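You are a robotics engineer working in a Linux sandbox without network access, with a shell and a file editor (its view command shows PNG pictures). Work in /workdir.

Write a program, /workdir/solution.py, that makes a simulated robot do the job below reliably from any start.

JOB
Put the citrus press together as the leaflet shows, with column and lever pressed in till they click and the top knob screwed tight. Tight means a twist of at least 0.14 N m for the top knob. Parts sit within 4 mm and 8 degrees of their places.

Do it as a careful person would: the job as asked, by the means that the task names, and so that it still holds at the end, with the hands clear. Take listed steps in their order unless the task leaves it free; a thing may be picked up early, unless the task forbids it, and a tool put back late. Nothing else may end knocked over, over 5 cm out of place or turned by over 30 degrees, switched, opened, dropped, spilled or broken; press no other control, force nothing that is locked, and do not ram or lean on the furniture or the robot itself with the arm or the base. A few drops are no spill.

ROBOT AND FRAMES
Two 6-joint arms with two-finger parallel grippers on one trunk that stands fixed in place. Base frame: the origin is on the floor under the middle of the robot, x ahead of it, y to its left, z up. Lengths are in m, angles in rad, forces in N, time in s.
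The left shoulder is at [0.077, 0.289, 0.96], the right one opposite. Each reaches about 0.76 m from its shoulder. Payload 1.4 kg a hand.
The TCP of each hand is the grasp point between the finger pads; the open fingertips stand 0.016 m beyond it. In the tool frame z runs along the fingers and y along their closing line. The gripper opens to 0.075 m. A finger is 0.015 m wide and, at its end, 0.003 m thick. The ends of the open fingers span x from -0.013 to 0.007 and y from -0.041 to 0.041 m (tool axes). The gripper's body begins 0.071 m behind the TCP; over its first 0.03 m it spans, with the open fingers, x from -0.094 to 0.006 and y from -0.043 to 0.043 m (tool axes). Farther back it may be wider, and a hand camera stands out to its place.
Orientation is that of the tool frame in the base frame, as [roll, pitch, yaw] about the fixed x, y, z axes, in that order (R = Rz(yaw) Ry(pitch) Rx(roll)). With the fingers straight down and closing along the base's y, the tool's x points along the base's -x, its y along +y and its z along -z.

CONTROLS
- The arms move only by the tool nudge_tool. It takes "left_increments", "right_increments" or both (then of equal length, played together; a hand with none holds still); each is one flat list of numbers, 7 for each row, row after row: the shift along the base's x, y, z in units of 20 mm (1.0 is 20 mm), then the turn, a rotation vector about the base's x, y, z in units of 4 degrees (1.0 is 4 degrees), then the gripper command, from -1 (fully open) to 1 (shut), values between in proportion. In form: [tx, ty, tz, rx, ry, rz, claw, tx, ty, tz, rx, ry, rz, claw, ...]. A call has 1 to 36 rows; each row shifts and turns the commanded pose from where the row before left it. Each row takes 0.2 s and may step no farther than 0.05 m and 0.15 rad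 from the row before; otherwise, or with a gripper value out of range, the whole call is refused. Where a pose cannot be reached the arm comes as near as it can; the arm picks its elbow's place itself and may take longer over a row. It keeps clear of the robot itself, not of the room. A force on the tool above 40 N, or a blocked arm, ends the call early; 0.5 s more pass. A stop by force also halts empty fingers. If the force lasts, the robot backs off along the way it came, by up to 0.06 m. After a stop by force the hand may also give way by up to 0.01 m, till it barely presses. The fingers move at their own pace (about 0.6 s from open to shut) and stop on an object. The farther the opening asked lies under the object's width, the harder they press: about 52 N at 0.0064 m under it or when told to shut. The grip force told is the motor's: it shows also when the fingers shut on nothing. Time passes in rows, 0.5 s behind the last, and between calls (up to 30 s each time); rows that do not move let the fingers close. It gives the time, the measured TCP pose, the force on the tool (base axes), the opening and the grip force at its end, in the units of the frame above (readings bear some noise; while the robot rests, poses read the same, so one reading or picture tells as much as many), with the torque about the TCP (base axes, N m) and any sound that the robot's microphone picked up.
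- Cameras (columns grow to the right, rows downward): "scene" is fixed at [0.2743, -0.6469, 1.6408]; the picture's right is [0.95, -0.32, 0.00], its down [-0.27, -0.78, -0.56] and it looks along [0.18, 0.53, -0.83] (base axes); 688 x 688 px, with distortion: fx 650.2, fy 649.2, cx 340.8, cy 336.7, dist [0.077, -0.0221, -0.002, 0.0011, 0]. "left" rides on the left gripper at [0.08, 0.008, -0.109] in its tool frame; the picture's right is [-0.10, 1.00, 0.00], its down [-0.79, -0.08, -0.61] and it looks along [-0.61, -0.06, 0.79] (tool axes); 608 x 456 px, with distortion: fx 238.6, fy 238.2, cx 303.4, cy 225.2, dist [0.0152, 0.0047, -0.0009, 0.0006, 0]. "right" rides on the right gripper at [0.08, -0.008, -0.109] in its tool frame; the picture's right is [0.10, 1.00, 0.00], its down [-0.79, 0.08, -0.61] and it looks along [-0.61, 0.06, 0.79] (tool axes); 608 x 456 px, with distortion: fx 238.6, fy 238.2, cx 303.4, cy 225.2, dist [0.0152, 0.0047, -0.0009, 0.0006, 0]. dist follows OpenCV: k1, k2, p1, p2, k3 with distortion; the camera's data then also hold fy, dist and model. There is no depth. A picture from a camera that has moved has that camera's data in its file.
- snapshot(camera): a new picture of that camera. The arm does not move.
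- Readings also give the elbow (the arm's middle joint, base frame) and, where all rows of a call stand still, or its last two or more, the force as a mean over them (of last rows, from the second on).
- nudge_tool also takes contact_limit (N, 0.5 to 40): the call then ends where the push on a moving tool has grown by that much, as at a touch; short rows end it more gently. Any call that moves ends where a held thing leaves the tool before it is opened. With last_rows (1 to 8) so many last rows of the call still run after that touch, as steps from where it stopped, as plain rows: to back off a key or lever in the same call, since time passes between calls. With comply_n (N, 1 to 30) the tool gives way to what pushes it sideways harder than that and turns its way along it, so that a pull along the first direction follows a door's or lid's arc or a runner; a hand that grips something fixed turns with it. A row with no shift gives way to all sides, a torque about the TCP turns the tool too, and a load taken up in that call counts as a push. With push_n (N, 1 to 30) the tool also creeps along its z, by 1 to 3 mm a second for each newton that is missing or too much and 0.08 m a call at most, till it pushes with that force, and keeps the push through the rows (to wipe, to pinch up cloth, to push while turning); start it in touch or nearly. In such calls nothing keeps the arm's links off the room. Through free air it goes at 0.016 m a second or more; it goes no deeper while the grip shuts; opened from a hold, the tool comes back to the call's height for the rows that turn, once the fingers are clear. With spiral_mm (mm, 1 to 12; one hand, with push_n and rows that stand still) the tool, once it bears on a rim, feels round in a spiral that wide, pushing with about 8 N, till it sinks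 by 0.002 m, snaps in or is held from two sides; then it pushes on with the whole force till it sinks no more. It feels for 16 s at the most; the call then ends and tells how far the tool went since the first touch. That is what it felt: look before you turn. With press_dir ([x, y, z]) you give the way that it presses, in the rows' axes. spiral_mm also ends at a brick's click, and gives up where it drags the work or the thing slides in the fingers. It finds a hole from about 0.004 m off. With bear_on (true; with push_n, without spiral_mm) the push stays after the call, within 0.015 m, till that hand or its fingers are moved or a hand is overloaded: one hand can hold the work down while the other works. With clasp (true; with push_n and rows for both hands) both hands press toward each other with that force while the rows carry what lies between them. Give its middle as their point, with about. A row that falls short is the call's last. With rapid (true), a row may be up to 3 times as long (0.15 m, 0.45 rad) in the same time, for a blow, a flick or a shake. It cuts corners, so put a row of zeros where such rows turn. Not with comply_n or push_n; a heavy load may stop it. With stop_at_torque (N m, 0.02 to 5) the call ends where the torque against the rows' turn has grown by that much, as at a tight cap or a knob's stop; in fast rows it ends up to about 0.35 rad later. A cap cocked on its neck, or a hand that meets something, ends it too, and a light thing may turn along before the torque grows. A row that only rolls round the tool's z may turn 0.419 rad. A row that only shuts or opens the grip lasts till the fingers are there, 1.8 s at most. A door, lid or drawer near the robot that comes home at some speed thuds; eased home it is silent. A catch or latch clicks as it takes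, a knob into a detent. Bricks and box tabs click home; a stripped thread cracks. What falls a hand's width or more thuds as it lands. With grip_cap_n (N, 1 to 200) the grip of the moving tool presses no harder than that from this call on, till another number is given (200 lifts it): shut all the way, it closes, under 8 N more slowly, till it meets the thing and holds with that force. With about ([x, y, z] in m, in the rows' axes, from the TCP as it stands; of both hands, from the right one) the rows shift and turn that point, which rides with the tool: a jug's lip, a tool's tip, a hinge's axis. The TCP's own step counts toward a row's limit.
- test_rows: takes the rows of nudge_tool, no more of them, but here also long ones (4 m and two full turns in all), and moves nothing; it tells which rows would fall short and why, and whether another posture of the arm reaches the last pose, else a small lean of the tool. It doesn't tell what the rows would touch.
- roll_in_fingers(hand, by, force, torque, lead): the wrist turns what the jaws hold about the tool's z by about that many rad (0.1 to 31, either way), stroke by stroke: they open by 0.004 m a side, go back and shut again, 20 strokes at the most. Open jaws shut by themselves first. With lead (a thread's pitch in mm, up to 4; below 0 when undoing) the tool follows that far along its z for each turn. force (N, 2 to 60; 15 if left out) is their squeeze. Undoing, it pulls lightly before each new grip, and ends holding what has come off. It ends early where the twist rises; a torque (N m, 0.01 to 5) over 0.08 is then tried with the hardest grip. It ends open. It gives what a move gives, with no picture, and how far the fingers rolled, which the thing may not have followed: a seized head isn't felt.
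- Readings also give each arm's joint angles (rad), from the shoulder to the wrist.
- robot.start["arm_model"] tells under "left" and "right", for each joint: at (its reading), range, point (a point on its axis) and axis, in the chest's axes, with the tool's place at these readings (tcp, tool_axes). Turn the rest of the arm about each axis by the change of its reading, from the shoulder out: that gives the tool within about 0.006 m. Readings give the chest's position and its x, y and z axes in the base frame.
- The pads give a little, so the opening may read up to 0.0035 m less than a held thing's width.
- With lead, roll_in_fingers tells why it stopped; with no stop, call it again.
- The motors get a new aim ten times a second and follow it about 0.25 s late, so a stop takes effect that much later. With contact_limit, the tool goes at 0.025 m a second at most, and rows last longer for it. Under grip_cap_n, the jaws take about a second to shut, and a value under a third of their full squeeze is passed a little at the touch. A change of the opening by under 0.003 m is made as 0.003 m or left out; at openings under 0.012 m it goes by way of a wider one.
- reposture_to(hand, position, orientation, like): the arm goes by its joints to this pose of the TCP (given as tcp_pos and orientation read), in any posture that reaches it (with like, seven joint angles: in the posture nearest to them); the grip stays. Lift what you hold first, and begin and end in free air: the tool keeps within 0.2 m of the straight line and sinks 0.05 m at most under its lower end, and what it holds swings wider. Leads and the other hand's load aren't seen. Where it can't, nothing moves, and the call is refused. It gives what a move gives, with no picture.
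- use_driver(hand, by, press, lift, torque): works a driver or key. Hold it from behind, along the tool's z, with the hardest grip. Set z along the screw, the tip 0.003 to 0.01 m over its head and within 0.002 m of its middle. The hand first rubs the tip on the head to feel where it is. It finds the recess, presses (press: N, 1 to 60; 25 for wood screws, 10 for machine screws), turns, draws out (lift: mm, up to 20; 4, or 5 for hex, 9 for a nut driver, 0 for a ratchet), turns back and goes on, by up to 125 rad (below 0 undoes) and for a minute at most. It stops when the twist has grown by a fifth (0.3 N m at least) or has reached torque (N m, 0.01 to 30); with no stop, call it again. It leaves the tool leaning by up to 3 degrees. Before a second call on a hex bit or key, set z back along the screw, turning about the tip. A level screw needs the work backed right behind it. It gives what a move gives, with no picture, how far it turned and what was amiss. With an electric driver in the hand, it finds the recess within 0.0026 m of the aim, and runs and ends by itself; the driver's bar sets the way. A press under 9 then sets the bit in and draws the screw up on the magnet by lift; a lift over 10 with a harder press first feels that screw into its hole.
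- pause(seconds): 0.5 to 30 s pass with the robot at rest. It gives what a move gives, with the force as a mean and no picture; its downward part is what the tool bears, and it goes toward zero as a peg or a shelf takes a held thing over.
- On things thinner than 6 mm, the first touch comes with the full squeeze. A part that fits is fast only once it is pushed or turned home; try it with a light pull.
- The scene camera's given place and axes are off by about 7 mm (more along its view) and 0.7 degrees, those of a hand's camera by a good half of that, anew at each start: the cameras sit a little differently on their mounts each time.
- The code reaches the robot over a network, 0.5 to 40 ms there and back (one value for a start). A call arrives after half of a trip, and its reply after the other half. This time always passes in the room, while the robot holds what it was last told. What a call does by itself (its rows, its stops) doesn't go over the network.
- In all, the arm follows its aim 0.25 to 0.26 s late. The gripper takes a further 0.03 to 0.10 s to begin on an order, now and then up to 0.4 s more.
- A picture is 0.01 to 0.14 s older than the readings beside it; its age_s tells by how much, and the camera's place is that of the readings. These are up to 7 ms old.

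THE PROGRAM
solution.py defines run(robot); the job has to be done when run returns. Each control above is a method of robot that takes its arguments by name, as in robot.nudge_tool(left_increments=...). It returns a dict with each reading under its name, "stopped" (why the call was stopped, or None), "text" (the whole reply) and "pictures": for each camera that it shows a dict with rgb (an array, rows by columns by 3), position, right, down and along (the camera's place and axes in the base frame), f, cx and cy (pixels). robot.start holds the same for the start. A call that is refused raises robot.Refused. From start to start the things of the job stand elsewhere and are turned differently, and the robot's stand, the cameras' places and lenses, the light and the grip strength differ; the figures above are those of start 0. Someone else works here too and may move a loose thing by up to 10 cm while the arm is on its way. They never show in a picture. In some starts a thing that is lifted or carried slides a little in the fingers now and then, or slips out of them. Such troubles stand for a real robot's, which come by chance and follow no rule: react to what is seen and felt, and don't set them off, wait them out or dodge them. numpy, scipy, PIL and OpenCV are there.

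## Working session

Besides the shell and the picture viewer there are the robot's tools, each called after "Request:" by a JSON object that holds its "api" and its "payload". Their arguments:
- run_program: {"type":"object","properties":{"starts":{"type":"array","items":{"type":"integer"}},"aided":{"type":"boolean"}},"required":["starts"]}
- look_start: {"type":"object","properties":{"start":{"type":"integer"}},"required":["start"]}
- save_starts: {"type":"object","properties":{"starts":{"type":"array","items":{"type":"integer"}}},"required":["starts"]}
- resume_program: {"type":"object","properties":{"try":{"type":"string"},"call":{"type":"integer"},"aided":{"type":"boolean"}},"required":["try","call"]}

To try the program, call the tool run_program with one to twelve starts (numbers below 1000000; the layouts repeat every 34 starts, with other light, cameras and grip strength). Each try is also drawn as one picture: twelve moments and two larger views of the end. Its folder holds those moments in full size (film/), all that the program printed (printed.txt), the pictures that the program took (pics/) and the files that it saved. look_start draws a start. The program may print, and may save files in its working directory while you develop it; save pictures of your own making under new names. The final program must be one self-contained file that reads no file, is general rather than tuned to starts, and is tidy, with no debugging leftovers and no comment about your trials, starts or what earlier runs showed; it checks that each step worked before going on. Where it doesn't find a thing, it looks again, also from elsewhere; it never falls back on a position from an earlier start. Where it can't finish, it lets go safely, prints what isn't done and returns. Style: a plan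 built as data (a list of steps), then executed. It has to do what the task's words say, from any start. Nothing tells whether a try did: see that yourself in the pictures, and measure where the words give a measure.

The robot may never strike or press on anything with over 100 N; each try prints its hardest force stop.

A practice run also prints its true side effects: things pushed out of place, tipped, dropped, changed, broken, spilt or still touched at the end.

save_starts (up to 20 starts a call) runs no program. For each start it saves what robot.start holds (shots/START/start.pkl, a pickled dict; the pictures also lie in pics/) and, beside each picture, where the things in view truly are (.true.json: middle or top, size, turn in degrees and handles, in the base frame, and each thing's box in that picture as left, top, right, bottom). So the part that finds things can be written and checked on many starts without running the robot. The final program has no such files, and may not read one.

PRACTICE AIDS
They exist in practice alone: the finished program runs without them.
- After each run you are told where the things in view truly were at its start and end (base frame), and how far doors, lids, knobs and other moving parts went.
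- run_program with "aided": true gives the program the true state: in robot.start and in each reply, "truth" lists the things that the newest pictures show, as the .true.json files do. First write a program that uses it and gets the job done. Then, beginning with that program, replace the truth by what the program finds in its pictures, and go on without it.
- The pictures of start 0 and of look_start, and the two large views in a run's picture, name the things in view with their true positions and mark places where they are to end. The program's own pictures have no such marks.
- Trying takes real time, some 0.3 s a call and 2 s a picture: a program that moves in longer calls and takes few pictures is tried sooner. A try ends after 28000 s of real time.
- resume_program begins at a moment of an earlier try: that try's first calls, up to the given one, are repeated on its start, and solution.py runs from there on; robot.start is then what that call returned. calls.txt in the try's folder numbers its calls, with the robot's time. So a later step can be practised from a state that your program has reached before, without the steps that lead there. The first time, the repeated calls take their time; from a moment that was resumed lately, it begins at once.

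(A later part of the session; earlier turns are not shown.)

```bash
cd /workdir; cat src/a_geom.py src/b_view.py
```

```text
import itertools
from functools import cached_property, lru_cache

import cv2
import numpy as np
from scipy import ndimage
from scipy.spatial.transform import Rotation

MM = 1e-3
DEG = np.pi / 180
UP = np.array([0.0, 0.0, 1.0])
HANDS = ("left", "right")
TABLE_TOP = 0.74


# ---------------------------------------------------------------- poses

def spin(vector):
    return cv2.Rodrigues(np.asarray(vector, float))[0]


def turn_of(matrix):
    return Rotation.from_matrix(matrix).as_rotvec()


def pose(place=(0, 0, 0), axes=None):
    out = np.eye(4)
    out[:3, 3] = place
    if axes is not None:
        out[:3, :3] = axes
    return out


def rot_x(angle):
    return pose(axes=spin((angle, 0, 0)))


def rot_y(angle):
    return pose(axes=spin((0, angle, 0)))


def rot_z(angle):
    return pose(axes=spin((0, 0, angle)))


def shift(x=0.0, y=0.0, z=0.0):
    return pose((x, y, z))


def inv(T):
    return pose(-T[:3, :3].T @ T[:3, 3], T[:3, :3].T)


def carry(T, points):
    return np.asarray(points) @ T[:3, :3].T + T[:3, 3]


def nudged(T, twist):
    """T shifted by twist[:3] and turned about its own origin by twist[3:], both in the outer axes."""
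    return pose(T[:3, 3] + twist[:3], spin(twist[3:]) @ T[:3, :3])


def twist_between(A, B):
    return np.r_[B[:3, 3] - A[:3, 3], turn_of(B[:3, :3] @ A[:3, :3].T)]


def gap(A, B):
    twist = twist_between(A, B)
    return np.linalg.norm(twist[:3]), np.linalg.norm(twist[3:])


def heading(T):
    return np.arctan2(T[1, 0], T[0, 0])


def wrap(angle):
    return (angle + np.pi) % (2 * np.pi) - np.pi


def skew(v):
    return np.array([[0, -v[2], v[1]], [v[2], 0, -v[0]], [-v[1], v[0], 0]])


def unit(v):
    return v / (np.linalg.norm(v, axis=-1, keepdims=True) + 1e-15)


# ---------------------------------------------------------------- meshes (built in mm)

def oblong(half_x, half_y, radius, z, x=0.0, y=0.0, facets=3):
    quarter = np.linspace(0, np.pi / 2, facets + 1)
    ring = [(x + sx * (half_x - radius) + radius * np.cos(a), y + sy * (half_y - radius) + radius * np.sin(a), z)
            for k, (sx, sy) in enumerate(((1, 1), (-1, 1), (-1, -1), (1, -1))) for a in quarter + k * np.pi / 2]
    return np.array(ring)


def lathe(profile, x=0.0, y=0.0, facets=36):
    a = np.arange(facets) * 2 * np.pi / facets
    return [np.c_[x + r * np.cos(a), y + r * np.sin(a), np.full(facets, float(z))] for r, z in profile]


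def wire(radius, gauge, turns, low, high):
    around, run = np.arange(8) * np.pi / 4, np.linspace(0, 1, int(20 * turns) + 1)
    out = radius + gauge * np.cos(around)
    return [np.c_[out * np.cos(a), out * np.sin(a), z - gauge * np.sin(around)]
            for a, z in zip(run * turns * 2 * np.pi, low + run * (high - low))]


def bevelled(half_x, half_y, radius, low, high, bevel, x=0.0, y=0.0, facets=3, foot=None):
    """The rings of a block's outer wall, from the bottom up, with rounded upper and lower edges."""
    foot = bevel if foot is None else foot
    a = np.array([0, 0.5, 1]) * np.pi / 2
    steps = [(foot * (1 - np.sin(t)), low + foot * (1 - np.cos(t))) for t in a] if foot else [(0, low)]
    steps += [(bevel * (1 - np.cos(t)), high - bevel * (1 - np.sin(t))) for t in a]
    return [oblong(half_x - d, half_y - d, max(radius - d, 0.3), z, x, y, facets) for d, z in steps]


def capped(rings):
    return [0 * rings[0] + rings[0].mean(0)] + rings + [0 * rings[-1] + rings[-1].mean(0)]


def sleeve(half, bore, radius, low, high, bevel, foot=None):
    hole = [oblong(bore, bore, 0, z) for z in (high, low)]
    return hole[1:] + bevelled(half, half, radius, low, high, bevel, foot=foot) + hole


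class Mesh:
    """Closed surfaces, each lofted through a list of rings."""

    def __init__(self, *lofts):
        points, faces = [], []
        for rings in lofts:
            n, first = len(rings[0]), sum(map(len, points))
            k = np.arange(n)
            for i in range(len(rings) - 1):
                a, b = first + i * n + k, first + i * n + (k + 1) % n
                faces += [np.c_[a, b, b + n], np.c_[a, b + n, a + n]]
            points += list(rings)
        self.points = np.vstack(points) * MM
        _, index, back = np.unique(np.round(self.points, 7) + 0.0, axis=0, return_index=True, return_inverse=True)
        faces = index[back.ravel()][np.vstack(faces)]
        corners = self.points[faces]
        normals = np.cross(corners[:, 1] - corners[:, 0], corners[:, 2] - corners[:, 0])
        area = np.linalg.norm(normals, axis=1)
        keep = area > 1e-11
        self.faces, self.normals, self.area = faces[keep], unit(normals[keep]), area[keep] / 2
        sides = np.sort(self.faces[:, [0, 1, 1, 2, 2, 0]].reshape(-1, 2), axis=1)
        order = np.lexsort(sides.T)
        twin = np.flatnonzero((sides[order][1:] == sides[order][:-1]).all(1))
        beside = np.c_[order[twin], order[twin + 1]] // 3
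        bend = (self.normals[beside[:, 0]] * self.normals[beside[:, 1]]).sum(1)
        bent = bend < 0.99995
        self.edges, self.beside, self.crease = sides[order[twin]][bent], beside[bent], bend[bent] < 0.62
        self.low, self.high = self.points.min(0), self.points.max(0)
        self.centre = (self.low + self.high) / 2
        self.radius = np.linalg.norm(self.points - self.centre, axis=1).max()

    def facing(self, eye):
        return ((eye - self.points[self.faces[:, 0]]) * self.normals).sum(1) > 0

    def contour(self, eye):
        """The edges that draw a line as seen from the eye: outlines and sharp creases."""
        front = self.facing(eye)[self.beside]
        return self.edges[(front[:, 0] != front[:, 1]) | (front[:, 0] & self.crease)]

    def hides(self, eye, points, slack=0.6 * MM):
        """Which of the points lie behind this mesh as seen from the eye."""
        rays = points - eye
        length = np.linalg.norm(rays, axis=1)
        rays = rays / length[:, None]
        near = np.linalg.norm(np.cross(rays, self.centre - eye), axis=1) < self.radius
        hidden = np.zeros(len(points), bool)
        front = self.facing(eye)
        if near.any() and front.any():
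            corners = self.points[self.faces[front]] - eye
            inside = np.ones((near.sum(), front.sum()), bool)
            for i in range(3):
                inside &= rays[near] @ unit(np.cross(corners[:, i], corners[:, (i + 1) % 3])).T < -1e-7
            ray, face = np.nonzero(inside)
            ray, normals = np.flatnonzero(near)[ray], self.normals[front][face]
            reach = (corners[face, 0] * normals).sum(1) / (rays[ray] * normals).sum(1)
            hidden[ray[(reach > 0) & (reach < length[ray] - slack)]] = True
        return hidden


class Solid:
    """The distance from a body given by lofts of level rings, looked up in a grid."""

    def __init__(self, lofts, cell=1.0, margin=16.0):
        corners = np.vstack([ring for rings in lofts for ring in rings])
        low, high = corners.min(0) - margin, corners.max(0) + margin
        filled = np.zeros(np.ceil((high - low) / cell).astype(int) + 1, bool)
        for level in range(filled.shape[2]):
            z = low[2] + level * cell + 0.013
            for rings in lofts:
                layer = np.zeros(filled.shape[:2], np.uint8)
                for a, b in zip(rings, rings[1:]):
                    if (a[0, 2] < z) != (b[0, 2] < z):
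                        cut = a + (b - a) * (z - a[0, 2]) / (b[0, 2] - a[0, 2])
                        outline = np.round(((cut - low)[:, 1::-1] * 3 / cell + 1) * 16).astype(np.int32)
                        fine = np.zeros(3 * np.array(layer.shape), np.uint8)
                        layer ^= cv2.fillPoly(fine, [outline], 1, shift=4)[1::3, 1::3]
                filled[..., level] |= layer > 0
        cells = ndimage.distance_transform_edt(~filled) - 0.5
        self.grid, self.low, self.cell = (cells * cell * MM).astype(np.float32), low * MM, cell * MM

    def distance(self, points):
        cells = (points - self.low) / self.cell
        inside = np.clip(cells, 0, np.array(self.grid.shape) - 1)
        i, j, k = np.moveaxis((inside + 0.5).astype(int), -1, 0)
        return self.grid[i, j, k] + 0.8 * self.cell * np.linalg.norm(cells - inside, axis=-1)


# ---------------------------------------------------------------- pictures

class View:
    """One picture with its lens, and the edge maps drawn from it."""

    def __init__(self, camera, picture):
        self.camera = camera
        self.rgb = np.asarray(picture["rgb"], np.float32)
        self.height, self.width = self.rgb.shape[:2]
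        self.focal = np.array([picture["f"], picture.get("fy", picture["f"])])
        self.middle = np.array([picture["cx"], picture["cy"]])
        self.lens = np.asarray(picture.get("dist", np.zeros(5)), float)
        u, _, vt = np.linalg.svd(np.array([picture[k] for k in ("right", "down", "along")]).T)
        self.told = pose(picture["position"], u @ vt)
        self.pose = self.told
        self.blocked = np.full((self.height, self.width), 9.0, np.float32)
        r, g, b = np.moveaxis(np.log(self.rgb + 22), 2, 0)
        chroma = cv2.GaussianBlur(np.dstack([2.2 * (r - g), 1.2 * (g - b)]), (0, 0), 0.8)
        self.tones = np.dstack([cv2.GaussianBlur(0.4 * r + 0.45 * g + 0.15 * b, (0, 0), 0.55), chroma])
        self.maps = {}

    def pixels(self, local):
        depth = np.maximum(local[..., 2], 0.01)
        x, y = local[..., 0] / depth, local[..., 1] / depth
        k1, k2, p1, p2, k3 = self.lens
        r2 = np.minimum(x * x + y * y, 2.8 if self.camera != "scene" else 1.0)
        gain = 1 + r2 * (k1 + r2 * (k2 + r2 * k3))
        bent = np.stack([x * gain + 2 * p1 * x * y + p2 * (r2 + 2 * x * x),
                         y * gain + p1 * (r2 + 2 * y * y) + 2 * p2 * x * y], -1)
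        return bent * self.focal + self.middle

    def project(self, points):
        return self.pixels(carry(inv(self.pose), points))

    def depth(self, points):
        return (points - self.pose[:3, 3]) @ self.pose[:3, 2]

    def cells(self, pixels):
        return np.moveaxis(np.round(np.clip(pixels, 0, [self.width - 1, self.height - 1])).astype(int), -1, 0)

    def shows(self, points, border=3):
        pixels, depth = self.project(points), self.depth(points)
        u, v = self.cells(pixels)
        inside = ((pixels >= border) & (pixels < [self.width - border, self.height - border])).all(-1)
        return inside & (depth > 0.02) & (depth < self.blocked[v, u])

    def block(self, pieces, balls):
        """Note how far one sees at each pixel before the robot's own meshes and balls are in the way."""
        patches = []
        for mesh, T in pieces:
            corners = carry(T, mesh.points)[mesh.faces]
            depth = self.depth(corners)
            ahead = depth.max(1) > 0.012
            patches += zip(depth[ahead].min(1), self.project(corners[ahead]))
        around = np.arange(12) * np.pi / 6
        for centre, radius in zip(*balls):
            ray = unit(centre - self.pose[:3, 3])
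            side = unit(np.cross(ray, self.pose[:3, 1] + 0.01))
            if self.depth(centre) > radius:
                rim = centre + 1.1 * radius * (np.outer(np.cos(around), side) + np.outer(np.sin(around), np.cross(ray, side)))
                patches.append((self.depth(centre) - radius, self.project(rim)))
        self.blocked[:] = 9.0
        for depth, outline in sorted(patches, key=lambda patch: -patch[0]):
            cv2.fillConvexPoly(self.blocked, np.round(np.clip(outline, -3000, 3000)).astype(np.int32), float(depth))
        self.blocked = cv2.erode(self.blocked, cv2.getStructuringElement(cv2.MORPH_ELLIPSE, (7, 7)))

    def edge_maps(self, spread):
        """How clearly an edge runs past each pixel, for eight directions of its normal."""
        if 0 not in self.maps:
            gx, gy = (cv2.Sobel(self.tones, cv2.CV_32F, *d) / 8 for d in ((1, 0), (0, 1)))
            xx, xy, yy = (cv2.GaussianBlur((a * b).sum(2), (0, 0), 0.6) for a, b in ((gx, gx), (gx, gy), (gy, gy)))
            size = np.sqrt((xx - yy) ** 2 + 4 * xy * xy) + 1e-9
            clear = size / (size + 0.035 ** 2) * size / (xx + yy + 1e-9)
            self.maps[0] = np.stack([
                clear * np.maximum(((xx - yy) * np.cos(a) + 2 * xy * np.sin(a)) / size, 0) ** 2
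                for a in np.arange(8) * np.pi / 4]).astype(np.float32)
        if spread not in self.maps:
            disc = cv2.getStructuringElement(cv2.MORPH_ELLIPSE, (2 * spread + 1,) * 2)
            self.maps[spread] = np.stack([cv2.GaussianBlur(cv2.dilate(m, disc), (0, 0), 0.7 * spread)
                                          for m in self.maps[0]])
        return self.maps[spread]

    def trace(self, mesh, T, covers=(), spacing=3.0):
        """Points along the lines that the mesh at pose T draws in this picture, as a Trace."""
        eye = carry(inv(T), self.pose[:3, 3])
        edges = mesh.contour(eye)
        ends = self.project(carry(T, mesh.points[edges]))
        length = np.minimum(np.linalg.norm(ends[:, 1] - ends[:, 0], axis=1), 900) + 1e-9
        total = np.cumsum(length)
        run = np.arange(spacing / 2, total[-1] if len(total) else 0, spacing)
        which = np.searchsorted(total, run)
        part = 1 - (total[which] - run) / length[which]
        edges = edges[which]
        a, b = mesh.points[edges[:, 0]], mesh.points[edges[:, 1]]
        trace = Trace(points=a + (b - a) * part[:, None], along=unit(b - a), edges=edges, part=part)
        world = carry(T, trace.points)
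        keep = self.shows(world)
        for cover, at in [(mesh, T), *covers]:
            if keep.any():
                back = inv(at)
                keep[keep] = ~cover.hides(carry(back, self.pose[:3, 3]), carry(back, world[keep]))
        return trace.only(keep)

    def place(self, trace, T):
        """A trace's pixels and edge normals, and how the pixels move with a twist of the mesh about T's origin."""
        world = carry(T, trace.points)
        local = carry(inv(self.pose), world)
        pixels = self.pixels(local)
        slope = np.stack([(self.pixels(local + d) - pixels) / 1e-5 for d in self.pose[:3, :3] * 1e-5], -1)
        along = unit(np.einsum("nij,nj->ni", slope, trace.along @ T[:3, :3].T))
        return pixels, along[:, ::-1] * [1, -1], np.dstack([slope, np.cross((world - T[:3, 3])[:, None], slope)])

    def strength(self, pixels, normals, spread):
        """How clearly an edge with the given normal runs within the spread of each pixel."""
        bins = np.round(np.arctan2(normals[..., 1], normals[..., 0]) * 8 / np.pi).astype(int) % 8
        u, v = self.cells(pixels)
        return self.edge_maps(spread)[bins, v, u]

    def crossings(self, pixels, normals, reach):
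        """The edges met along each normal: their offsets in pixels and their clearness (four for each point)."""
        steps = np.arange(-reach - 1, reach + 1.1, 0.5)
        line = pixels[:, None] + steps[:, None] * normals[:, None]
        along = (normals[:, ::-1] * [1, -1])[:, None]
        a, b, c = (cv2.remap(self.tones, (line + k * along).astype(np.float32), None, cv2.INTER_CUBIC,
                             borderMode=cv2.BORDER_REPLICATE) for k in (-1.2, 0, 1.2))
        mean = (a + b + c) / 3
        rise = np.linalg.norm(mean[:, 2:] - mean[:, :-2], axis=2)
        slant = np.linalg.norm(c - a, axis=2)[:, 2:-2] / 2.4
        left, mid, right = rise[:, :-2], rise[:, 1:-1], rise[:, 2:]
        offset = steps[2:-2] + 0.25 * (left - right) / np.minimum(left - 2 * mid + right, -1e-9)
        clear = mid ** 2 / (mid ** 2 + 0.04 ** 2) * np.exp(-3 * (slant / (mid + 1e-6)) ** 2) * np.minimum(mid / 0.25, 1) ** 0.3
        clear *= (mid > left) & (mid >= right) & (mid > 0.015)
        best = np.argsort(-clear, axis=1)[:, :4]
        clear = np.take_along_axis(clear, best, 1)
        return np.where(clear > 0, np.take_along_axis(offset, best, 1), 0), clear


class Trace:
    def __init__(self, **columns):
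        self.__dict__.update(columns)

    def __len__(self):
        return len(self.points)

    def only(self, keep):
        return Trace(**{name: column[keep] for name, column in self.__dict__.items()})


def matched(offsets, clear, width):
    """For each point the likeliest offset and its weight, for a model that is right to within the width."""
    vote = clear * np.exp(-0.5 * (offsets / width) ** 2)
    best = vote.argmax(1)[:, None]
    return np.take_along_axis(offsets, best, 1)[:, 0], vote.max(1) / (vote.sum(1) + 0.12)


def lever_arm(offset):
    """Turns a twist about one point into the same twist about a point at this offset from it."""
    return np.block([[np.eye(3), -skew(offset)], [np.zeros((3, 3)), np.eye(3)]])


def spread_of(shifts, turns):
    return np.diag(np.r_[np.broadcast_to(shifts, 3) * MM, np.broadcast_to(turns, 3) * DEG] ** 2)


class Fit:
    """The twist that lays a mesh's lines onto a picture's edges, given where the mesh is expected and how surely."""

    def __init__(self, view, mesh, T, doubt, covers=()):
        self.view, self.mesh, self.expected, self.doubt, self.covers = view, mesh, T, doubt, covers
        self.twist, self.left, self.support, self.surprise, self.seen = np.zeros(6), doubt, 0.0, 0.0, 0
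        self.prior = np.linalg.inv(doubt)
        self.trace = view.trace(mesh, T, covers)
        if len(self.trace) < 12:
            return
        self.seen = len(self.trace)
        pixels, normals, motion = view.place(self.trace, T)
        across = np.einsum("ni,nij->nj", normals, motion)
        blur = np.sqrt(np.percentile(np.einsum("ni,ij,nj->n", across, doubt, across), 85))
        starts = self.guesses(pixels, normals, motion, blur) if blur > 1.3 else [self.twist]
        tries = [self.refined(twist, self.trace, (2.0, 1.2, 0.8)) for twist in starts]
        twist = max(tries, key=lambda one: one[2] - self.penalty(one[0]))[0]
        self.trace = view.trace(mesh, nudged(T, twist), covers, 2.5)
        self.seen = len(self.trace)
        if self.seen >= 12:
            self.twist, self.left, self.support = self.refined(twist, self.trace, (1.2, 0.9, 0.8, 0.8))
            self.surprise = np.sqrt(self.twist @ self.prior @ self.twist)

    @property
    def pose(self):
        return nudged(self.expected, self.twist)

    def penalty(self, twists):
        return 0.006 * np.einsum("...i,ij,...j->...", twists, self.prior, twists)

    def guesses(self, pixels, normals, motion, blur):
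        """A few twists to start from, found by drawing ever closer round the best of many."""
        chance = np.random.default_rng(0)
        some = slice(None, None, 1 + len(pixels) // 150)
        root = np.linalg.cholesky(self.doubt)
        kept, scale = np.zeros((1, 6)), 1.5
        while True:
            count = 4000 if blur * scale > 12 else 900
            twists = np.vstack([kept, kept[chance.integers(len(kept), size=count)] + scale * chance.normal(size=(count, 6)) @ root.T])
            moved = pixels[some] + np.einsum("nij,kj->kni", motion[some], twists)
            spread = int(np.clip(blur * scale / 3.5, 1, 6))
            order = np.argsort(self.penalty(twists) - self.view.strength(moved, normals[some], spread).mean(1))[:250]
            chosen = [order[0]]
            for k in order:
                apart = np.sqrt((((moved[chosen] - moved[k]) * normals[some]).sum(2) ** 2).mean(1))
                if apart.min() > 0.9 * spread and len(chosen) < 8:
                    chosen.append(k)
            kept, scale = twists[chosen], scale / 2.6
            if blur * scale < 1.2:
                return [np.zeros(6), *kept[:4]]

    def refined(self, twist, trace, widths):
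        centre = carry(self.expected, trace.points.mean(0))
        away = centre - self.view.pose[:3, 3]
        floor = spread_of(0.1 + 0.4 * np.linalg.norm(away), 0.15)
        floor[:3, :3] += np.outer(away, away) * 0.004 ** 2
        back = lever_arm(self.expected[:3, 3] - centre)
        for width in widths:
            pixels, normals, motion = self.view.place(trace, nudged(self.expected, twist))
            offsets, clear = self.view.crossings(pixels, normals, int(2 * width + 1.5))
            miss, weight = matched(offsets, clear, width)
            rows = np.einsum("ni,nij->nj", normals, motion)
            weighted = rows.T * weight / (1.5 * max(width, 1) ** 2)
            soften = np.linalg.inv(np.eye(6) + weighted @ rows @ back @ floor @ back.T)
            left = np.linalg.inv(self.prior + soften @ weighted @ rows)
            twist = left @ soften @ weighted @ (miss + rows @ twist)
        return twist, (left + left.T) / 2, (clear * np.exp(-0.5 * (offsets / 0.9) ** 2)).max(1).mean()
```

```bash
cd /workdir; cat src/c_hand.py src/d_arm.py src/e_parts.py
```

```text
# ---------------------------------------------------------------- the gripper as the cameras see it

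def finger_loft(side, carries_slide, opening=0.0):
    """One finger in the tool frame; its sections are z, inner y, outer y and rear x."""
    root = [(-67.5, 5.2, 23.1, -85), (-49, 4.2, 23.1, -71)] if carries_slide else [
        (-60.5, 5.2, 25.1, -85), (-52.3, 4.5, 24.6, -71)]
    rings = []
    for z, inner, outer, rear in root + [(-30, 2.3, 15.3, -46.9), (-10.9, 0.5, 7.3, -27.6), (15.9, 0, 2.5, -5.4)]:
        ring = np.array([(6.8, inner, z), (6.8, outer, z), (rear, outer if z < -55 else inner + 2.6, z), (rear, inner, z)])
        rings.append(((ring + (0, opening / 2, 0)) * [1, side, 1])[::side])
    return capped(rings)


@lru_cache(None)
def gripper_meshes(hand, opening):
    """The fingers at an opening in mm, and the rest of the gripper."""
    side = 1 if hand == "left" else -1
    blocks = [(8, 19.9, -1.4, side * (opening / 2 - 14.9), -75.5, -62.4), (40, 40.2, -41.2, 2.9 * side, -110, -68.9),
              (48, 48, -46, 0, -105, -72)]
    return (Mesh(*(finger_loft(s, s == side, opening) for s in (-1, 1))),
            Mesh(*(capped([oblong(hx, hy, 0, z, x, y, facets=1) for z in heights]) for hx, hy, x, y, *heights in blocks)))


# ---------------------------------------------------------------- the arms' geometry

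SHOULDER = {"left": np.array([0.06, 0.3, 0.96]), "right": np.array([0.06, -0.3, 0.96])}
UPPER_ARM, FOREARM, FOREARM_BEND, WRIST = 0.264, np.hypot(0.245, 0.06), np.arctan2(0.245, 0.06), 0.074
FLANGE = np.array([0.044, 0.0, 0.1663])
JOINT_LOW = np.array([-2.0, -1.2, 0.4, -1.536, -1.536, -2.059])
JOINT_HIGH = np.array([2.0, 2.059, 3.054, 1.536, 1.536, 2.059])
LENS = np.array([0.08, 0.0, -0.109])
FULL_OPEN = 0.075


def turning(axis, angle):
    c, s = np.cos(angle), np.sin(angle)
    out = np.zeros(np.shape(angle) + (3, 3))
    i, j = (axis + 1) % 3, (axis + 2) % 3
    out[..., axis, axis], out[..., i, i], out[..., j, j], out[..., j, i], out[..., i, j] = 1, c, c, s, -s
    return out


def skeleton(hand, q):
    """For joint angles of any batch shape: the places of shoulder, elbow and wrist joints, two link axes and the tool."""
    q = np.moveaxis(np.asarray(q, float), -1, 0)
    swing = turning(2, q[0])
    fore = q[1] + q[2] - np.pi / 2
    pitched = swing @ turning(1, fore + q[3])

    def leaning(angle):
        return swing[..., 0] * np.sin(angle)[..., None] + UP * np.cos(angle)[..., None]

    shoulder = SHOULDER[hand] + 0.02 * swing[..., 0]
    elbow = shoulder + UPPER_ARM * leaning(q[1])
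    wrist = elbow + FOREARM * leaning(fore + FOREARM_BEND)
    knuckle = wrist + WRIST * pitched[..., 0]
    tool = np.zeros(q.shape[1:] + (4, 4))
    tool[..., :3, :3] = pitched @ turning(2, q[4]) @ turning(0, q[5]) @ turning(1, np.pi / 2)
    tool[..., :3, 3], tool[..., 3, 3] = knuckle + tool[..., :3, :3] @ FLANGE, 1
    return shoulder, elbow, wrist, knuckle, leaning(fore), pitched[..., 2], tool


def forward(hand, q):
    return skeleton(hand, q)[-1]


def backward(hand, tool):
    """The joint angles for tool poses of any batch shape; NaN where the arm is too short."""
    axes = tool[..., :3, :3]
    x, y, z = np.moveaxis(tool[..., :3, 3] - axes @ FLANGE - SHOULDER[hand], -1, 0)
    swing = np.arctan2(y, x)
    local = turning(2, -swing) @ axes
    yaw = np.arcsin(np.clip(local[..., 1, 2], -1, 1))
    pitch = np.arctan2(-local[..., 2, 2], local[..., 0, 2])
    roll = np.arctan2(local[..., 1, 0], local[..., 1, 1])
    out, up = np.hypot(x, y) - 0.02 - WRIST * np.cos(pitch), z + WRIST * np.sin(pitch)
    cosine = (out * out + up * up - UPPER_ARM ** 2 - FOREARM ** 2) / (2 * UPPER_ARM * FOREARM)
    bend = np.arccos(np.where(abs(cosine) <= 1, cosine, np.nan))
    lift = np.arctan2(out, up) - np.arctan2(FOREARM * np.sin(bend), UPPER_ARM + FOREARM * np.cos(bend))
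    elbow = bend - FOREARM_BEND + np.pi / 2
    return np.stack([swing, lift, elbow, wrap(pitch - lift - elbow + np.pi / 2), yaw, roll], -1)


def leeway(q):
    """How far the tightest joint is from its stop; negative where the pose can't be taken."""
    return np.nan_to_num(np.minimum(q - JOINT_LOW, JOINT_HIGH - q).min(-1), nan=-1.0)


def jacobian(hand, q):
    tools = forward(hand, q + np.vstack([np.zeros(6), np.eye(6) * 1e-5]))
    return np.array([twist_between(tools[0], T) for T in tools[1:]]).T / 1e-5


def aimed(azimuth, tilt):
    """Tool axes with the fingers down, leaning out by the tilt toward the azimuth; the camera is on the near side."""
    return turning(2, azimuth) @ turning(1, -np.asarray(tilt)) * [-1, 1, -1]


def placed(tool, points):
    """Points given in the tool frame, for tool poses of any batch shape."""
    return points @ np.swapaxes(tool[..., :3, :3], -1, -2) + tool[..., None, :3, 3]


def link_balls(hand, q):
    """Balls that cover the links from the shoulder to the gripper's motor: centres and radii."""
    shoulder, elbow, wrist, knuckle, fore, yaw_axis, tool = skeleton(hand, q)
    crook = elbow + 0.055 * fore
    balls = [(shoulder + (elbow - shoulder) * u, 0.045) for u in np.linspace(0, 1, 7)]
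    balls += [(crook + (wrist - crook) * u, 0.04) for u in np.linspace(0, 1, 7)]
    balls += [(knuckle + yaw_axis * d, 0.039) for d in (0.0, 0.035, 0.07)] + [((wrist + knuckle) / 2 + yaw_axis * 0.035, 0.042)]
    balls += [(knuckle + tool[..., :3, 2] * d, 0.037) for d in (0.025, 0.05)]
    return np.stack([c for c, _ in balls], -2), np.array([r for _, r in balls])


def holding_torques(hand, q, load):
    """What gravity asks of the joints, with a load in kg at the fingers."""
    shoulder, elbow, wrist, knuckle, _, yaw_axis, tool = skeleton(hand, q)
    pitch_axis = turning(2, q[..., 0])[..., 1]
    masses = [(1.3, (shoulder + elbow) / 2), (1.0, (elbow + wrist) / 2), (0.5, (wrist + knuckle) / 2),
              (0.9, knuckle + 0.056 * tool[..., :3, 2]), (load, tool[..., :3, 3])]
    torques = [sum(m * (np.cross(at - joint, -9.81 * UP) * axis).sum(-1) for m, at in masses[i:]) for i, (joint, axis)
               in enumerate([(shoulder, pitch_axis), (elbow, pitch_axis), (wrist, pitch_axis), (knuckle, yaw_axis)])]
    return np.stack([0 * torques[0], *torques, 0 * torques[0]], -1)


def nominal_mount(hand):
    side = 1 if hand == "left" else -1
    along = unit(np.array([-0.6093, -0.0598 * side, 0.7907]))
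    down = unit(np.cross(along, (-0.0976 * side, 0.9952, 0)))
    return pose(LENS + (0, 0.008 * side, 0), np.c_[np.cross(down, along), down, along])


def finger_outline(z):
    """At a depth along the fingers (mm): the rear edge's x, and how far the inner and outer faces stand off."""
    depths = (-67, -52, -30, -11, 16)
    return (np.interp(z, depths, values) for values in
            ((-88, -71, -47, -27.6, -5.4), (5.2, 4.5, 2.3, 0.5, 0), (25, 24.6, 15.3, 7.3, 2.6)))


def finger_points(depths):
    points = []
    for z in depths:
        rear, inner, outer = finger_outline(z)
        for u in np.linspace(0, 1, 4 if z > 8 else 6 if z > -8 else 8):
            points += [(6.8 + u * (rear - 6.8), y, z) for y in (inner, outer + u * (inner + 2.6 - outer))]
    return np.array(points) * MM


@lru_cache(None)
def gripper_balls(opening, fine):
    """Points on the fingers, the gripper's body and its camera in the tool frame, and a radius for each."""
    finger = finger_points((16, 12.5, 9, 5, 1, -3, -8, -13, -19, -26, -34, -43, -54, -66) if fine else (16, 2, -25, -60))
    finger = (finger if fine else finger[np.r_[0:2, 6:10, 18:22, 34:38, 50:52]]) + (0, opening / 2, 0)
    wide = max(0.043, opening / 2 + 0.025)
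    body = [(x, y, -0.071) for x in np.linspace(-0.094, 0.006, 11 if fine else 3) for y in np.linspace(-0.043, 0.043, 11 if fine else 7)]
    body += [(x, y, z) for x in (-0.094, -0.044, 0.006) for y in (-wide, -0.02, 0, 0.02, wide) for z in (-0.075, -0.101)[:1 + fine]]
    mount = nominal_mount("left")
    camera = carry(mount, list(itertools.product((-0.011, 0.011), (-0.011, 0.011), (-0.025, -0.003))))
    camera = np.vstack([camera, camera * (1, -1, 1)])
    bar = [(x, 0, -0.124) for x in np.linspace(0, 0.085, 7)]
    points = np.vstack([finger, finger * (1, -1, 1), body, camera, bar])
    return points, np.r_[np.zeros(len(points) - 23), np.full(16, 0.003), np.full(7, 0.009)]


# ---------------------------------------------------------------- the parts (in mm; z up as mounted, y from cup to column)

class Pinch:
    """Two opposite faces to take a part by: the closing line's turn about z, their middle, distance and extent."""

    def __init__(self, width, heights, across=0.0, at=(0, 0), turn=0.0, cost=0.0):
        self.width, self.heights, self.across, self.cost = width * MM, heights, across, cost
        self.frame = shift(at[0] * MM, at[1] * MM) @ rot_z(turn * DEG - np.pi / 2)

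    def grasps(self, part):
        """Tool poses in the part's frame, and for each a cost that grows as the hold gets weaker."""
        low, high = self.heights
        patch = np.array([(x, z) for x in np.linspace(-self.across, self.across, 1 + int(self.across))
                          for z in np.linspace(low, high, 1 + int((high - low) / 1.5))])
        spots = np.array([(x, z) for x in np.arange(-self.across - 14, self.across + 14.1, 2)
                          for z in np.arange(low - 10, high + 14.1, max(2, (high - low) / 20))])
        weight_at = carry(inv(self.frame), part.balance)[[0, 2]] / MM
        pulls = [(0, 0)] + [(k * np.cos(a), k * np.sin(a)) for a in np.arange(8) * np.pi / 4 for k in (0.02, 0.12)]
        tools, costs = [], []
        for azimuth, tilt in itertools.product((0, np.pi), np.arange(-180, 180, 5) * DEG):
            axes = aimed(azimuth, tilt)
            x, z = np.moveaxis((patch - spots[:, None]) @ axes[::2, ::2], 2, 0)
            touch = (z < 14) & (z > -11) & (x < 5.3) & (x > next(finger_outline(z)) + 2)
            count = touch.sum(1) + 1e-9
            middle = touch @ patch / count[:, None]
            spread = np.sqrt(np.maximum(touch @ (patch ** 2).sum(1) / count - (middle ** 2).sum(1), 1e-6))
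            cost = (2 + 0.15 * part.mass * np.linalg.norm(middle - weight_at, axis=1)) / spread + self.cost
            fit = np.flatnonzero((spread > 1.6) & (cost < 3))
            poses = np.tile(pose(axes=axes), (len(fit), 1, 1))
            poses[:, ::2, 3] = spots[fit] * MM
            poses = self.frame @ poses
            free = np.ones(len(fit), bool)
            for extra, margin in ((0.012, 0.002), (0.005, 0.0002)):
                balls, _ = gripper_balls(round(self.width + extra, 4), True)
                free[free] = part.solid.distance(placed(poses[free], balls)).min(1, initial=1) > margin
            if free.any():
                best = np.unique((cost[fit][free, None] + spots[fit][free] @ np.transpose(pulls)).argmin(0))
                tools.append(poses[free][best])
                costs.append(cost[fit][free][best])
        return np.vstack(tools), np.concatenate(costs)


class Part:
    def __init__(self, name, lofts, seat=None, pinches=(), turns=1, mass=0.05, balance=None, lying=False, drawn=None):
        self.name, self.lofts, self.pinches, self.turns, self.mass = name, lofts, pinches, turns, mass
        self.mesh = Mesh(*(drawn or lofts))
        self.seat = seat and shift(*np.array(seat) * MM)
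        self.balance = self.mesh.centre if balance is None else np.array(balance) * MM
        self.alike = np.array([rot_z(k * 2 * np.pi / turns) for k in range(turns)])
        self.lying = lying

    @cached_property
    def solid(self):
        return Solid(self.lofts, cell=max(1.0, self.mesh.radius / 0.08 if self.mesh.radius > 0.11 else 0))

    @cached_property
    def hull(self):
        """Points about 8 mm apart over the part's surface."""
        shell = np.argwhere(abs(self.solid.grid) < 0.7 * self.solid.cell) * self.solid.cell + self.solid.low
        return shell[np.unique(np.round(shell / 0.008), axis=0, return_index=True)[1]]

    @cached_property
    def grasps(self):
        tools, costs = zip(*(pinch.grasps(self) for pinch in self.pinches))
        widths = np.repeat([pinch.width for pinch in self.pinches], [len(c) for c in costs])
        return np.vstack(tools), np.concatenate(costs), widths


def base_lofts():
    plate = [ring * np.c_[1 - 0.00134 * (ring[:, 1] + 55), np.ones((len(ring), 2))]
             for ring in bevelled(60.2, 95.2, 31, 0, 18.3, 4.2, y=-55, facets=6, foot=6.9)]
    return [capped(plate), sleeve(20.4, 10.3, 2, 18.31, 45, 2.8, foot=0),
            lathe([(30.4, 18.31), (33.4, 18.31), (33.4, 21), (30.4, 21), (30.4, 18.31)], y=-80)]


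def ring_lofts():
    return [sleeve(18.9, 10.3, 3, 0, 27, 3), lathe([(34, 0), (41, 0), (41, 19.7), (34, 19.7), (34, 0)], y=-80),
            capped(bevelled(8, 14, 1, 0.2, 20.5, 1, y=-29, foot=0))]


def head_lofts():
    dome = [(0, 0), (35.1, 0), (35.1, 10.2), (28.5, 22.5), (22.8, 32.8), (13.6, 39), (0, 41)]
    hub = [(0, 12.2), (10.8, 12.2), (10.8, 33.6), (5.3, 33.6), (5.3, 13), (0, 13)]
    return [sleeve(20, 10.3, 3, 0, 45, 3), capped(bevelled(8, 17.6, 2, 14.4, 35.3, 2, y=-32.6)), lathe(dome, y=-80.2),
            lathe(hub, x=38, facets=24), capped(bevelled(15.6, 10.8, 1, 0, 12.2, 1, x=33.6))]


def column_lofts():
    return [capped([oblong(half, half, 0, z, facets=1) for half, z in ((8, 0), (10, 2.8), (10, 201.4), (8.3, 203.5))]),
            lathe([(0, 203.51), (3.8, 203.51), (3.8, 216), (0, 216)], facets=16)]


def leaflet_lofts():
    return [capped([oblong(210, 96.5, 0, 0, facets=1), oblong(210, 1, 0, 265, y=40, facets=1)])]


PARTS = {part.name: part for part in [
    Part("base", base_lofts(), (0, 0, 0), [Pinch(41, (24, 42), 17, turn=turn) for turn in (0, 90)], mass=0),
    Part("column", column_lofts(), (0, 0, 18), [Pinch(20, (70, 135), 9), Pinch(20, (20, 190), 9, cost=0.5)], turns=4, mass=0.5, lying=True),
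    Part("cup", [lathe([(0, 0), (27.8, 0), (28, 52), (26.8, 52), (26.6, 2.6), (0, 2.6)])], (0, -80, 18.3),
         [Pinch(56, (16, 51))], turns=24),
    Part("spacer", [sleeve(14.8, 10.3, 2, 0, 40, 2.2)], (0, 0, 45), [Pinch(29.6, (2, 38), 12.5)], turns=4),
    Part("ring arm", ring_lofts(), (0, 0, 85),
         [Pinch(37.8, (3, 24), 16)] + [Pinch(7, (2, 19), at=(37.5 * np.sin(a * DEG), -80 - 37.5 * np.cos(a * DEG)),
                                             turn=a + 90, cost=0.4) for a in (-120, -90, -45, 0, 45, 90, 120)],
         mass=0.25, balance=(0, -40, 11)),
    Part("funnel", [lathe([(13.9, 0), (14.4, 0), (14.4, 7.4), (32.2, 15), (39.5, 27.3), (39.5, 42), (37.8, 42), (37.8, 30),
                           (31.5, 30), (31.5, 17.6), (13.9, 8), (13.9, 0)])], (0, -80, 87),
         [Pinch(2, (31, 42), at=(38.6, 0))], turns=24),
    Part("strainer", [lathe([(0, 0), (35.6, 0), (35.6, 2.4), (24.8, 2.4), (24.5, 13), (21.4, 25), (11.6, 36), (0, 41.5)])],
         (0, -80, 117), [Pinch(49, (4, 17))], turns=24),
    Part("spring", [lathe([(15.5, 0), (18, 0), (18, 48), (15.5, 48), (15.5, 0)])], (0, 0, 112), [Pinch(36, (2, 46))], turns=24,
         drawn=[wire(16.7, 1.2, *coil) for coil in ((6.5, 1.2, 46.8), (1, 1.21, 1.21), (1, 46.79, 46.79))]),
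    Part("head", head_lofts(), (0, 0, 160),
         [Pinch(40, (3, 42), 17, turn=turn) for turn in (0, 90)] + [Pinch(16, (16, 33), 14, at=(0, -35))],
         mass=0.35, balance=(4, -40, 20)),
    Part("buffer", [sleeve(17, 10.3, 3.5, 0, 16, 3.5)], (0, 0, 205), [Pinch(34, (2.5, 13.5), 13.5)], turns=4),
    Part("knob", [lathe([(4.3, 0), (11.8, 0), (11.8, 7.9), (17.8, 7.9), (17.8, 20.8), (15, 24), (0, 24), (0, 14), (4.3, 14),
                         (4.3, 0)])], (0, 0, 221), [Pinch(35, (8, 21))], turns=24),
    Part("lever", [lathe([(0, 0), (4.7, 0), (4.7, 70), (9, 70), (10.7, 74.7), (10.7, 136), (7.3, 142), (0, 142)], facets=24)],
         (38, 0, 173), [Pinch(21.4, (75, 120)), Pinch(9.4, (40, 68), cost=0.3)], turns=36, mass=0.1, lying=True),
    Part("leaflet", leaflet_lofts()),
]}
```

```bash
cd /workdir; cat src/f_belief.py src/g_room.py
```

```text
# ---------------------------------------------------------------- what the robot believes

class ArmModel:
    """Where the tool truly is for given joint readings: joint offsets, sag, and offsets of shoulder and tool."""

    OFFSET, SAG, FOOT, TOOL, WANDER = (slice(6 * k, 6 * k + 6) for k in range(5))
    EXPECTED = np.r_[np.zeros(6), 0, 0.001, 0.0006, 0.007, 0.007, 0, np.zeros(18)]
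    DOUBT = np.r_[np.array([1, 1.2, 1.2, 3, 2.5, 3]) * DEG, 1e-6, 0.001, 0.001, 0.003, 0.004, 1e-6,
                  np.array([7, 7, 7]) * MM, np.array([0.5, 0.5, 0.5]) * DEG,
                  np.array([1, 1, 1]) * MM, np.array([0.25, 0.25, 0.25]) * DEG,
                  np.array([0.6, 0.6, 0.6]) * MM, np.array([0.16, 0.16, 0.16]) * DEG]

    def __init__(self, hand):
        self.hand, self.errors, self.load, self.q = hand, self.EXPECTED.copy(), 0.0, None

    def ends(self):
        foot = shift(*SHOULDER[self.hand])
        return nudged(foot, self.errors[self.FOOT]) @ inv(foot), nudged(np.eye(4), self.errors[self.TOOL] + self.errors[self.WANDER])

    def bent(self, q):
        return self.errors[self.OFFSET] + self.errors[self.SAG] * holding_torques(self.hand, q, self.load)

    def tool(self, q):
        foot, tip = self.ends()
        return foot @ forward(self.hand, q + self.bent(q)) @ tip

    def joints(self, tool):
        foot, tip = self.ends()
        q = backward(self.hand, inv(foot) @ tool @ inv(tip))
        return q - self.bent(q - self.errors[self.OFFSET])

    def slopes(self):
        """How the tool's twist depends on the errors, in the present posture."""
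        tool, joints = self.tool(self.q), jacobian(self.hand, self.q + self.bent(self.q))
        axes = np.kron(np.eye(2), tool[:3, :3])
        return np.hstack([joints, joints * holding_torques(self.hand, self.q, self.load),
                          lever_arm(tool[:3, 3] - SHOULDER[self.hand]), axes, axes])


class Belief:
    """One Kalman filter over the arms' errors and the poses of cameras and parts, each relative to what carries it."""

    def __init__(self):
        self.arms = {hand: ArmModel(hand) for hand in HANDS}
        self.index = {hand: slice(30 * k, 30 * k + 30) for k, hand in enumerate(HANDS)}
        names = ["left camera", "right camera", "scene camera", *PARTS]
        self.index.update({name: slice(60 + 6 * k, 66 + 6 * k) for k, name in enumerate(names)})
        self.doubt = np.diag(np.r_[ArmModel.DOUBT, ArmModel.DOUBT, np.ones(6 * len(names))] ** 2)
        self.local, self.carrier = {}, {}

    def put(self, name, local, doubt, carrier=None):
        at = self.index[name]
        self.doubt[at], self.doubt[:, at] = 0, 0
        self.doubt[at, at] = doubt
        self.local[name], self.carrier[name] = local, carrier

    def forget(self, name):
        self.local.pop(name, None)
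        self.carrier.pop(name, None)

    def loosen(self, name, doubt):
        """Admit that the thing may have shifted; the doubt is given in the base's axes."""
        axes = np.kron(np.eye(2), self.pose(self.carrier[name])[:3, :3])
        self.doubt[self.index[name], self.index[name]] += axes.T @ doubt @ axes

    def parts(self, carrier="any"):
        return [name for name in self.local if name in PARTS and carrier in ("any", self.carrier[name])]

    def pose(self, name):
        if name is None:
            return np.eye(4)
        if name in HANDS:
            return self.arms[name].tool(self.arms[name].q)
        return self.pose(self.carrier[name]) @ self.local[name]

    def slopes(self, name, point):
        """How the twist of the thing about the point depends on the filter's state."""
        out = np.zeros((6, len(self.doubt)))
        while name is not None:
            own = (self.arms[name].slopes() if name in HANDS else
                   np.kron(np.eye(2), self.pose(self.carrier[name])[:3, :3]))
            out[:, self.index[name]] = lever_arm(point - self.pose(name)[:3, 3]) @ own
            name = self.carrier.get(name)
        return out

    def between(self, name, other, point=None):
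        """Slopes and doubt of the thing's twist as seen from the other."""
        point = self.pose(name)[:3, 3] if point is None else point
        slopes = self.slopes(name, point) - self.slopes(other, point)
        return slopes, slopes @ self.doubt @ slopes.T + spread_of(0.01, 0.002)

    def hand_over(self, name, carrier):
        """From now on the thing rides on the carrier (None: the table)."""
        slopes, _ = self.between(name, carrier)
        change = np.eye(len(self.doubt))
        change[self.index[name]] = np.kron(np.eye(2), self.pose(carrier)[:3, :3].T) @ slopes
        self.doubt = change @ self.doubt @ change.T
        self.local[name], self.carrier[name] = inv(self.pose(carrier)) @ self.pose(name), carrier

    def moved(self, hand, q):
        arm = self.arms[hand]
        kept = 1.0 if arm.q is None else np.exp(-np.linalg.norm(q - arm.q) / 1.2)
        at = np.arange(len(self.doubt))[self.index[hand]][arm.WANDER]
        self.doubt[at] *= kept
        self.doubt[:, at] *= kept
        self.doubt[at, at] += (1 - kept ** 2) * arm.DOUBT[arm.WANDER] ** 2
        arm.errors[arm.WANDER] *= kept
        arm.q = q

    def learn(self, slopes, doubt, twist, left):
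        """Take in that a twist of the given doubt has turned out as told, with so much doubt left."""
        gain = self.doubt @ slopes.T @ np.linalg.inv(doubt)
        self.doubt = self.doubt - gain @ (doubt - left) @ gain.T
        self.doubt = (self.doubt + self.doubt.T) / 2
        step = gain @ twist
        for hand, arm in self.arms.items():
            arm.errors += step[self.index[hand]]
        for name in self.local:
            self.local[name] = nudged(self.local[name], step[self.index[name]])

    def pin(self, name, other, T, noise):
        """Take in that the thing stands at T, in the base frame, to within the noise."""
        slopes, doubt = self.between(name, other)
        gain = doubt @ np.linalg.inv(doubt + noise)
        self.learn(slopes, doubt, gain @ twist_between(self.pose(name), T), doubt - gain @ doubt)

    def sight(self, view, name, need=0.33):
        """Fit one part in a picture and, if it is there, learn from it."""
        view.pose = self.pose(view.camera + " camera")
        covers = [(PARTS[other].mesh, self.pose(other)) for other in self.parts() if other != name]
        slopes, doubt = self.between(name, view.camera + " camera")
        fit = Fit(view, PARTS[name].mesh, self.pose(name), doubt, covers)
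        fit.good = fit.support > need and fit.surprise < 5.5
        if fit.good:
            self.learn(slopes, doubt, fit.twist, fit.left)
        return fit


# ---------------------------------------------------------------- free space

SLAB = np.array([(-0.13, -0.45, 0.838), (0.154, 0.45, 0.896)])
MAST = np.array([(-0.09, -0.04, 0.89), (0.0, 0.04, 1.9)])
WORK_SPACE = np.array([(-0.4, -0.9, TABLE_TOP), (0.95, 0.9, 2.0)])
NEXT_TABLE = np.array([(0.1, 0.58, 0.0), (1.5, 1.5, 1.02)])
TRUNK = Mesh(*(capped([oblong(*(box[1] - box[0])[:2] / 2 / MM + 6, 0, z / MM, *box.mean(0)[:2] / MM, facets=1)
                       for z in np.linspace(*box[:, 2], 5)]) for box in (SLAB, MAST)))


def box_distance(box, points):
    return np.linalg.norm(np.maximum(np.maximum(box[0] - points, points - box[1]), 0), axis=-1)


def arm_balls(belief, hand, opening):
    """Coarse balls over a whole arm, with what it holds."""
    arm = belief.arms[hand]
    centres, radii = link_balls(hand, arm.q + arm.bent(arm.q))
    wide = opening / 2
    own = [(-0.003, s * wide, 0.002, 0.017) for s in (-1, 1)] + [(-0.018, s * (wide + 0.004), -0.028, 0.028) for s in (-1, 1)]
    own += [(x, y, -0.072, 0.037) for x in (-0.02, -0.068) for y in (-0.028, 0.028)]
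    own += [(0.089, 0, -0.121, 0.022), (0.055, 0, -0.124, 0.014), (0.025, 0, -0.124, 0.014)]
    centres, radii = [centres, carry(belief.pose(hand), np.array(own)[:, :3])], [radii, np.array(own)[:, 3]]
    for name in belief.parts(hand):
        points = PARTS[name].hull[::6]
        centres.append(carry(belief.pose(name), points))
        radii.append(np.full(len(points), 0.012))
    return np.vstack(centres), np.concatenate(radii)


class Room:
    """Everything that one arm has to keep clear of."""

    def __init__(self, belief, hand, ignore=(), other_arm=None):
        self.arm, self.other_arm = belief.arms[hand], other_arm
        self.things = [(PARTS[name], belief.pose(name)) for name in belief.parts()
                       if name not in ignore and belief.carrier[name] not in HANDS]
        self.load = [carry(belief.local[name], PARTS[name].hull) for name in belief.parts(hand) if name not in ignore]

    def to_things(self, points, radii=0.0, horizon=0.05):
        radii = np.broadcast_to(radii, points.shape[:-1])
        out = np.full(radii.shape, horizon)
        for part, T in self.things:
            centre = carry(T, part.mesh.centre)
            near = abs(points[..., 1] - centre[1]) < part.mesh.radius + horizon + radii
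            near[near] = abs(points[near] - centre).max(-1) < part.mesh.radius + horizon + radii[near]
            out[near] = np.minimum(out[near], part.solid.distance(carry(inv(T), points[near])) - radii[near])
        return out.min(-1)

    def to_walls(self, points, radii):
        inside = np.minimum(points - WORK_SPACE[0], WORK_SPACE[1] - points).min(-1)
        return (np.minimum(inside, box_distance(NEXT_TABLE, points)) - radii).min(-1)

    def to_robot(self, points, radii):
        out = (np.minimum(box_distance(SLAB, points), box_distance(MAST, points)) - radii).min(-1)
        return out if self.other_arm is None else np.minimum(out, self.to_balls(points, radii, *self.other_arm) - 0.02)

    @staticmethod
    def to_balls(points, radii, centres, sizes):
        squares = ((points ** 2).sum(-1)[..., None] + (centres ** 2).sum(-1)[..., None, :]
                   - 2 * points @ np.swapaxes(centres, -1, -2))
        return ((np.sqrt(np.maximum(squares, 0)) - sizes).min(-1) - radii).min(-1)

    def clearance(self, q, opening, fine=False):
        """The least distance of the arm, and its load, from anything, for joint angles of any batch shape."""
        hand, tool = self.arm.hand, self.arm.tool(q)
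        links, sizes = link_balls(hand, q + self.arm.bent(q))
        rough, slack = gripper_balls(round(opening, 3), False)
        points, radii = gripper_balls(round(opening, 3), fine)
        points = np.vstack([points, *self.load])
        radii = np.r_[radii, np.zeros(len(points) - len(radii)), sizes[3:] + 0.006]
        points = np.concatenate([placed(tool, points), links[..., 3:, :]], -2)
        outline = np.concatenate([placed(tool, np.vstack([rough, *(load[::3] for load in self.load)])), links[..., 3:, :]], -2)
        widths = np.r_[slack, np.zeros(outline.shape[-2] - len(slack) - len(sizes[3:])), sizes[3:]]
        as_read = placed(forward(hand, q), rough[:-23])
        foot = np.broadcast_to(SHOULDER[hand] - 0.035 * UP, links[..., :1, :].shape)
        return np.min([self.to_things(points, radii), self.to_walls(points, radii), self.to_robot(outline, widths),
                       box_distance(SLAB, as_read).min(-1) - 0.004,
                       self.to_balls(placed(tool, rough), slack, np.concatenate([foot, links[..., :6, :]], -2), 0.047)], 0)

    def route(self, start, goal, opening, margin=0.022):
        """Joint postures from start to goal whose straight joins are free; None if there is no way."""
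        ends = np.array([start, goal])
        at_ends = np.minimum(self.clearance(ends, opening), margin) - 0.004
        tips = self.arm.tool(ends)[:, :3, 3]
        weights = np.array([0.5, 0.5, 0.35, 0.25, 0.22, 0.12])

        def free(a, b):
            q = np.linspace(a, b, 2 + int(abs(b - a) @ weights / 0.015))
            tip = self.arm.tool(q)[:, :3, 3]
            wanted = np.minimum(margin, (at_ends + 0.25 * np.linalg.norm(tip[:, None] - tips, axis=2)).min(1))
            return bool((self.clearance(q, opening) > wanted).all())

        def shortened(path):
            short = [0]
            while short[-1] < len(path) - 1:
                short.append(next(k for k in range(len(path) - 1, short[-1], -1)
                                  if k == short[-1] + 1 or free(path[short[-1]], path[k])))
            return [path[k] for k in short]

        if free(start, goal):
            return [start, goal]
        chance = np.random.default_rng(1)
        trees = [[[start]], [[goal]]]
        for attempt in range(700):
            grown, other = trees[attempt % 2], trees[1 - attempt % 2]
            width = min(0.15 + attempt / 250, 1.0)
            lifted = start + chance.uniform() * (goal - start) - np.array([0, 0.8, 0.3, 0, 0, 0]) * width * chance.uniform()
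            aim = np.clip(lifted + width * chance.normal(size=6), JOINT_LOW + 0.06, JOINT_HIGH - 0.06)
            stem = min(grown, key=lambda path: abs(aim - path[-1]) @ weights)
            aim = stem[-1] + (aim - stem[-1]) * min(1, chance.choice((0.06, 0.15, 0.4)) / (abs(aim - stem[-1]) @ weights))
            if free(stem[-1], aim):
                grown.append(stem + [aim])
                for twig in sorted(other, key=lambda path: abs(aim - path[-1]) @ weights + 0.03 * len(path))[:2]:
                    if free(aim, twig[-1]):
                        path = grown[-1] + twig[::-1]
                        return shortened(path[::-1] if attempt % 2 else path)
        return None


# ---------------------------------------------------------------- choosing grasps

def jaw_gap(width, extra):
    return min(FULL_OPEN, width + extra)


class Access:
    """What it costs one hand to go straight down to a part with each of its grasps, for each of some poses of the part."""

    def __init__(self, room, part, poses, rise, extra, grasps=None, spare=0.06):
        self.room, self.part, self.extra = room, part, extra
        self.grasps = np.arange(len(part.grasps[0])) if grasps is None else grasps
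        self.widths = part.grasps[2][self.grasps]
        self.heights = np.linspace(0, rise, 3 + int(rise / 0.04))
        self.tools = poses[None] @ part.grasps[0][self.grasps][:, None]
        self.cost = np.full(self.tools.shape[:2], np.inf)
        self.stage = np.zeros(self.cost.shape, int)
        points, radii = gripper_balls(0.03, False)
        able = self.tools[..., 2, 2] < 0.1
        able[able] = (self.tools[able][:, 2, :3] @ points.T + self.tools[able][:, 2, 3:] - radii).min(1) > TABLE_TOP
        q = self.postures(self.tools[able], self.heights[[0, len(self.heights) // 2, -1]])
        room_left = leeway(q).min(1)
        awkward = 3 * np.maximum(0.35 - room_left, 0) + 0.1 * np.nan_to_num(q[:, 0, 4:] ** 2).sum(1)
        self.cost[able] = np.where(room_left > spare, awkward, np.inf)

    def postures(self, tools, heights):
        return self.room.arm.joints(tools[:, None] + heights[:, None, None] * np.outer(np.eye(4)[2], np.eye(4)[3]))

    def check(self, rows, columns):
        """Take these entries one stage further: a rough look at the lowest pose first, then a close one along the way."""
        stages = self.stage[rows, columns]
        for width, fine in itertools.product(np.unique(self.widths[rows]), (0, 1)):
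            chosen = (self.widths[rows] == width) & (stages == fine)
            at = rows[chosen], columns[chosen]
            if chosen.any():
                q = self.postures(self.tools[at], self.heights if fine else self.heights[:1])
                clear = self.room.clearance(q, jaw_gap(width, self.extra), bool(fine)).min(1)
                price = 2 * np.maximum(1 - clear / 0.014, 0) ** 2 if fine else 0
                self.cost[at] += np.where(clear > 0.002, price, np.inf)
                self.stage[at] += 1

    def firm_up(self, rows, columns=None):
        """Check the best entries of these rows; tells whether any were still unchecked."""
        columns = self.cost[rows].argmin(1) if columns is None else columns
        stages, open_to_us = self.stage[rows, columns], np.isfinite(self.cost[rows, columns])
        due = open_to_us & ((stages == 0) | ((stages == 1) & (np.cumsum(stages == 1) <= 40)))
        self.check(rows[due], columns[due])
        return bool(due.any())


def cheapest_grasps(price, accesses, count=1):
    """The grasps with the least total cost over the accesses, fully checked, as rows and their totals."""
    for _ in range(80):
        total = price + sum(access.cost.min(1) for access in accesses)
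        rows = np.argsort(total)[:400]
        rows = rows[np.isfinite(total[rows])]
        checked = np.all([access.stage[rows, access.cost[rows].argmin(1)] == 2 for access in accesses], 0)
        if checked[:count].all():
            break
        for access in accesses:
            access.firm_up(rows)
    return rows[checked][:count], total[rows[checked][:count]]
```

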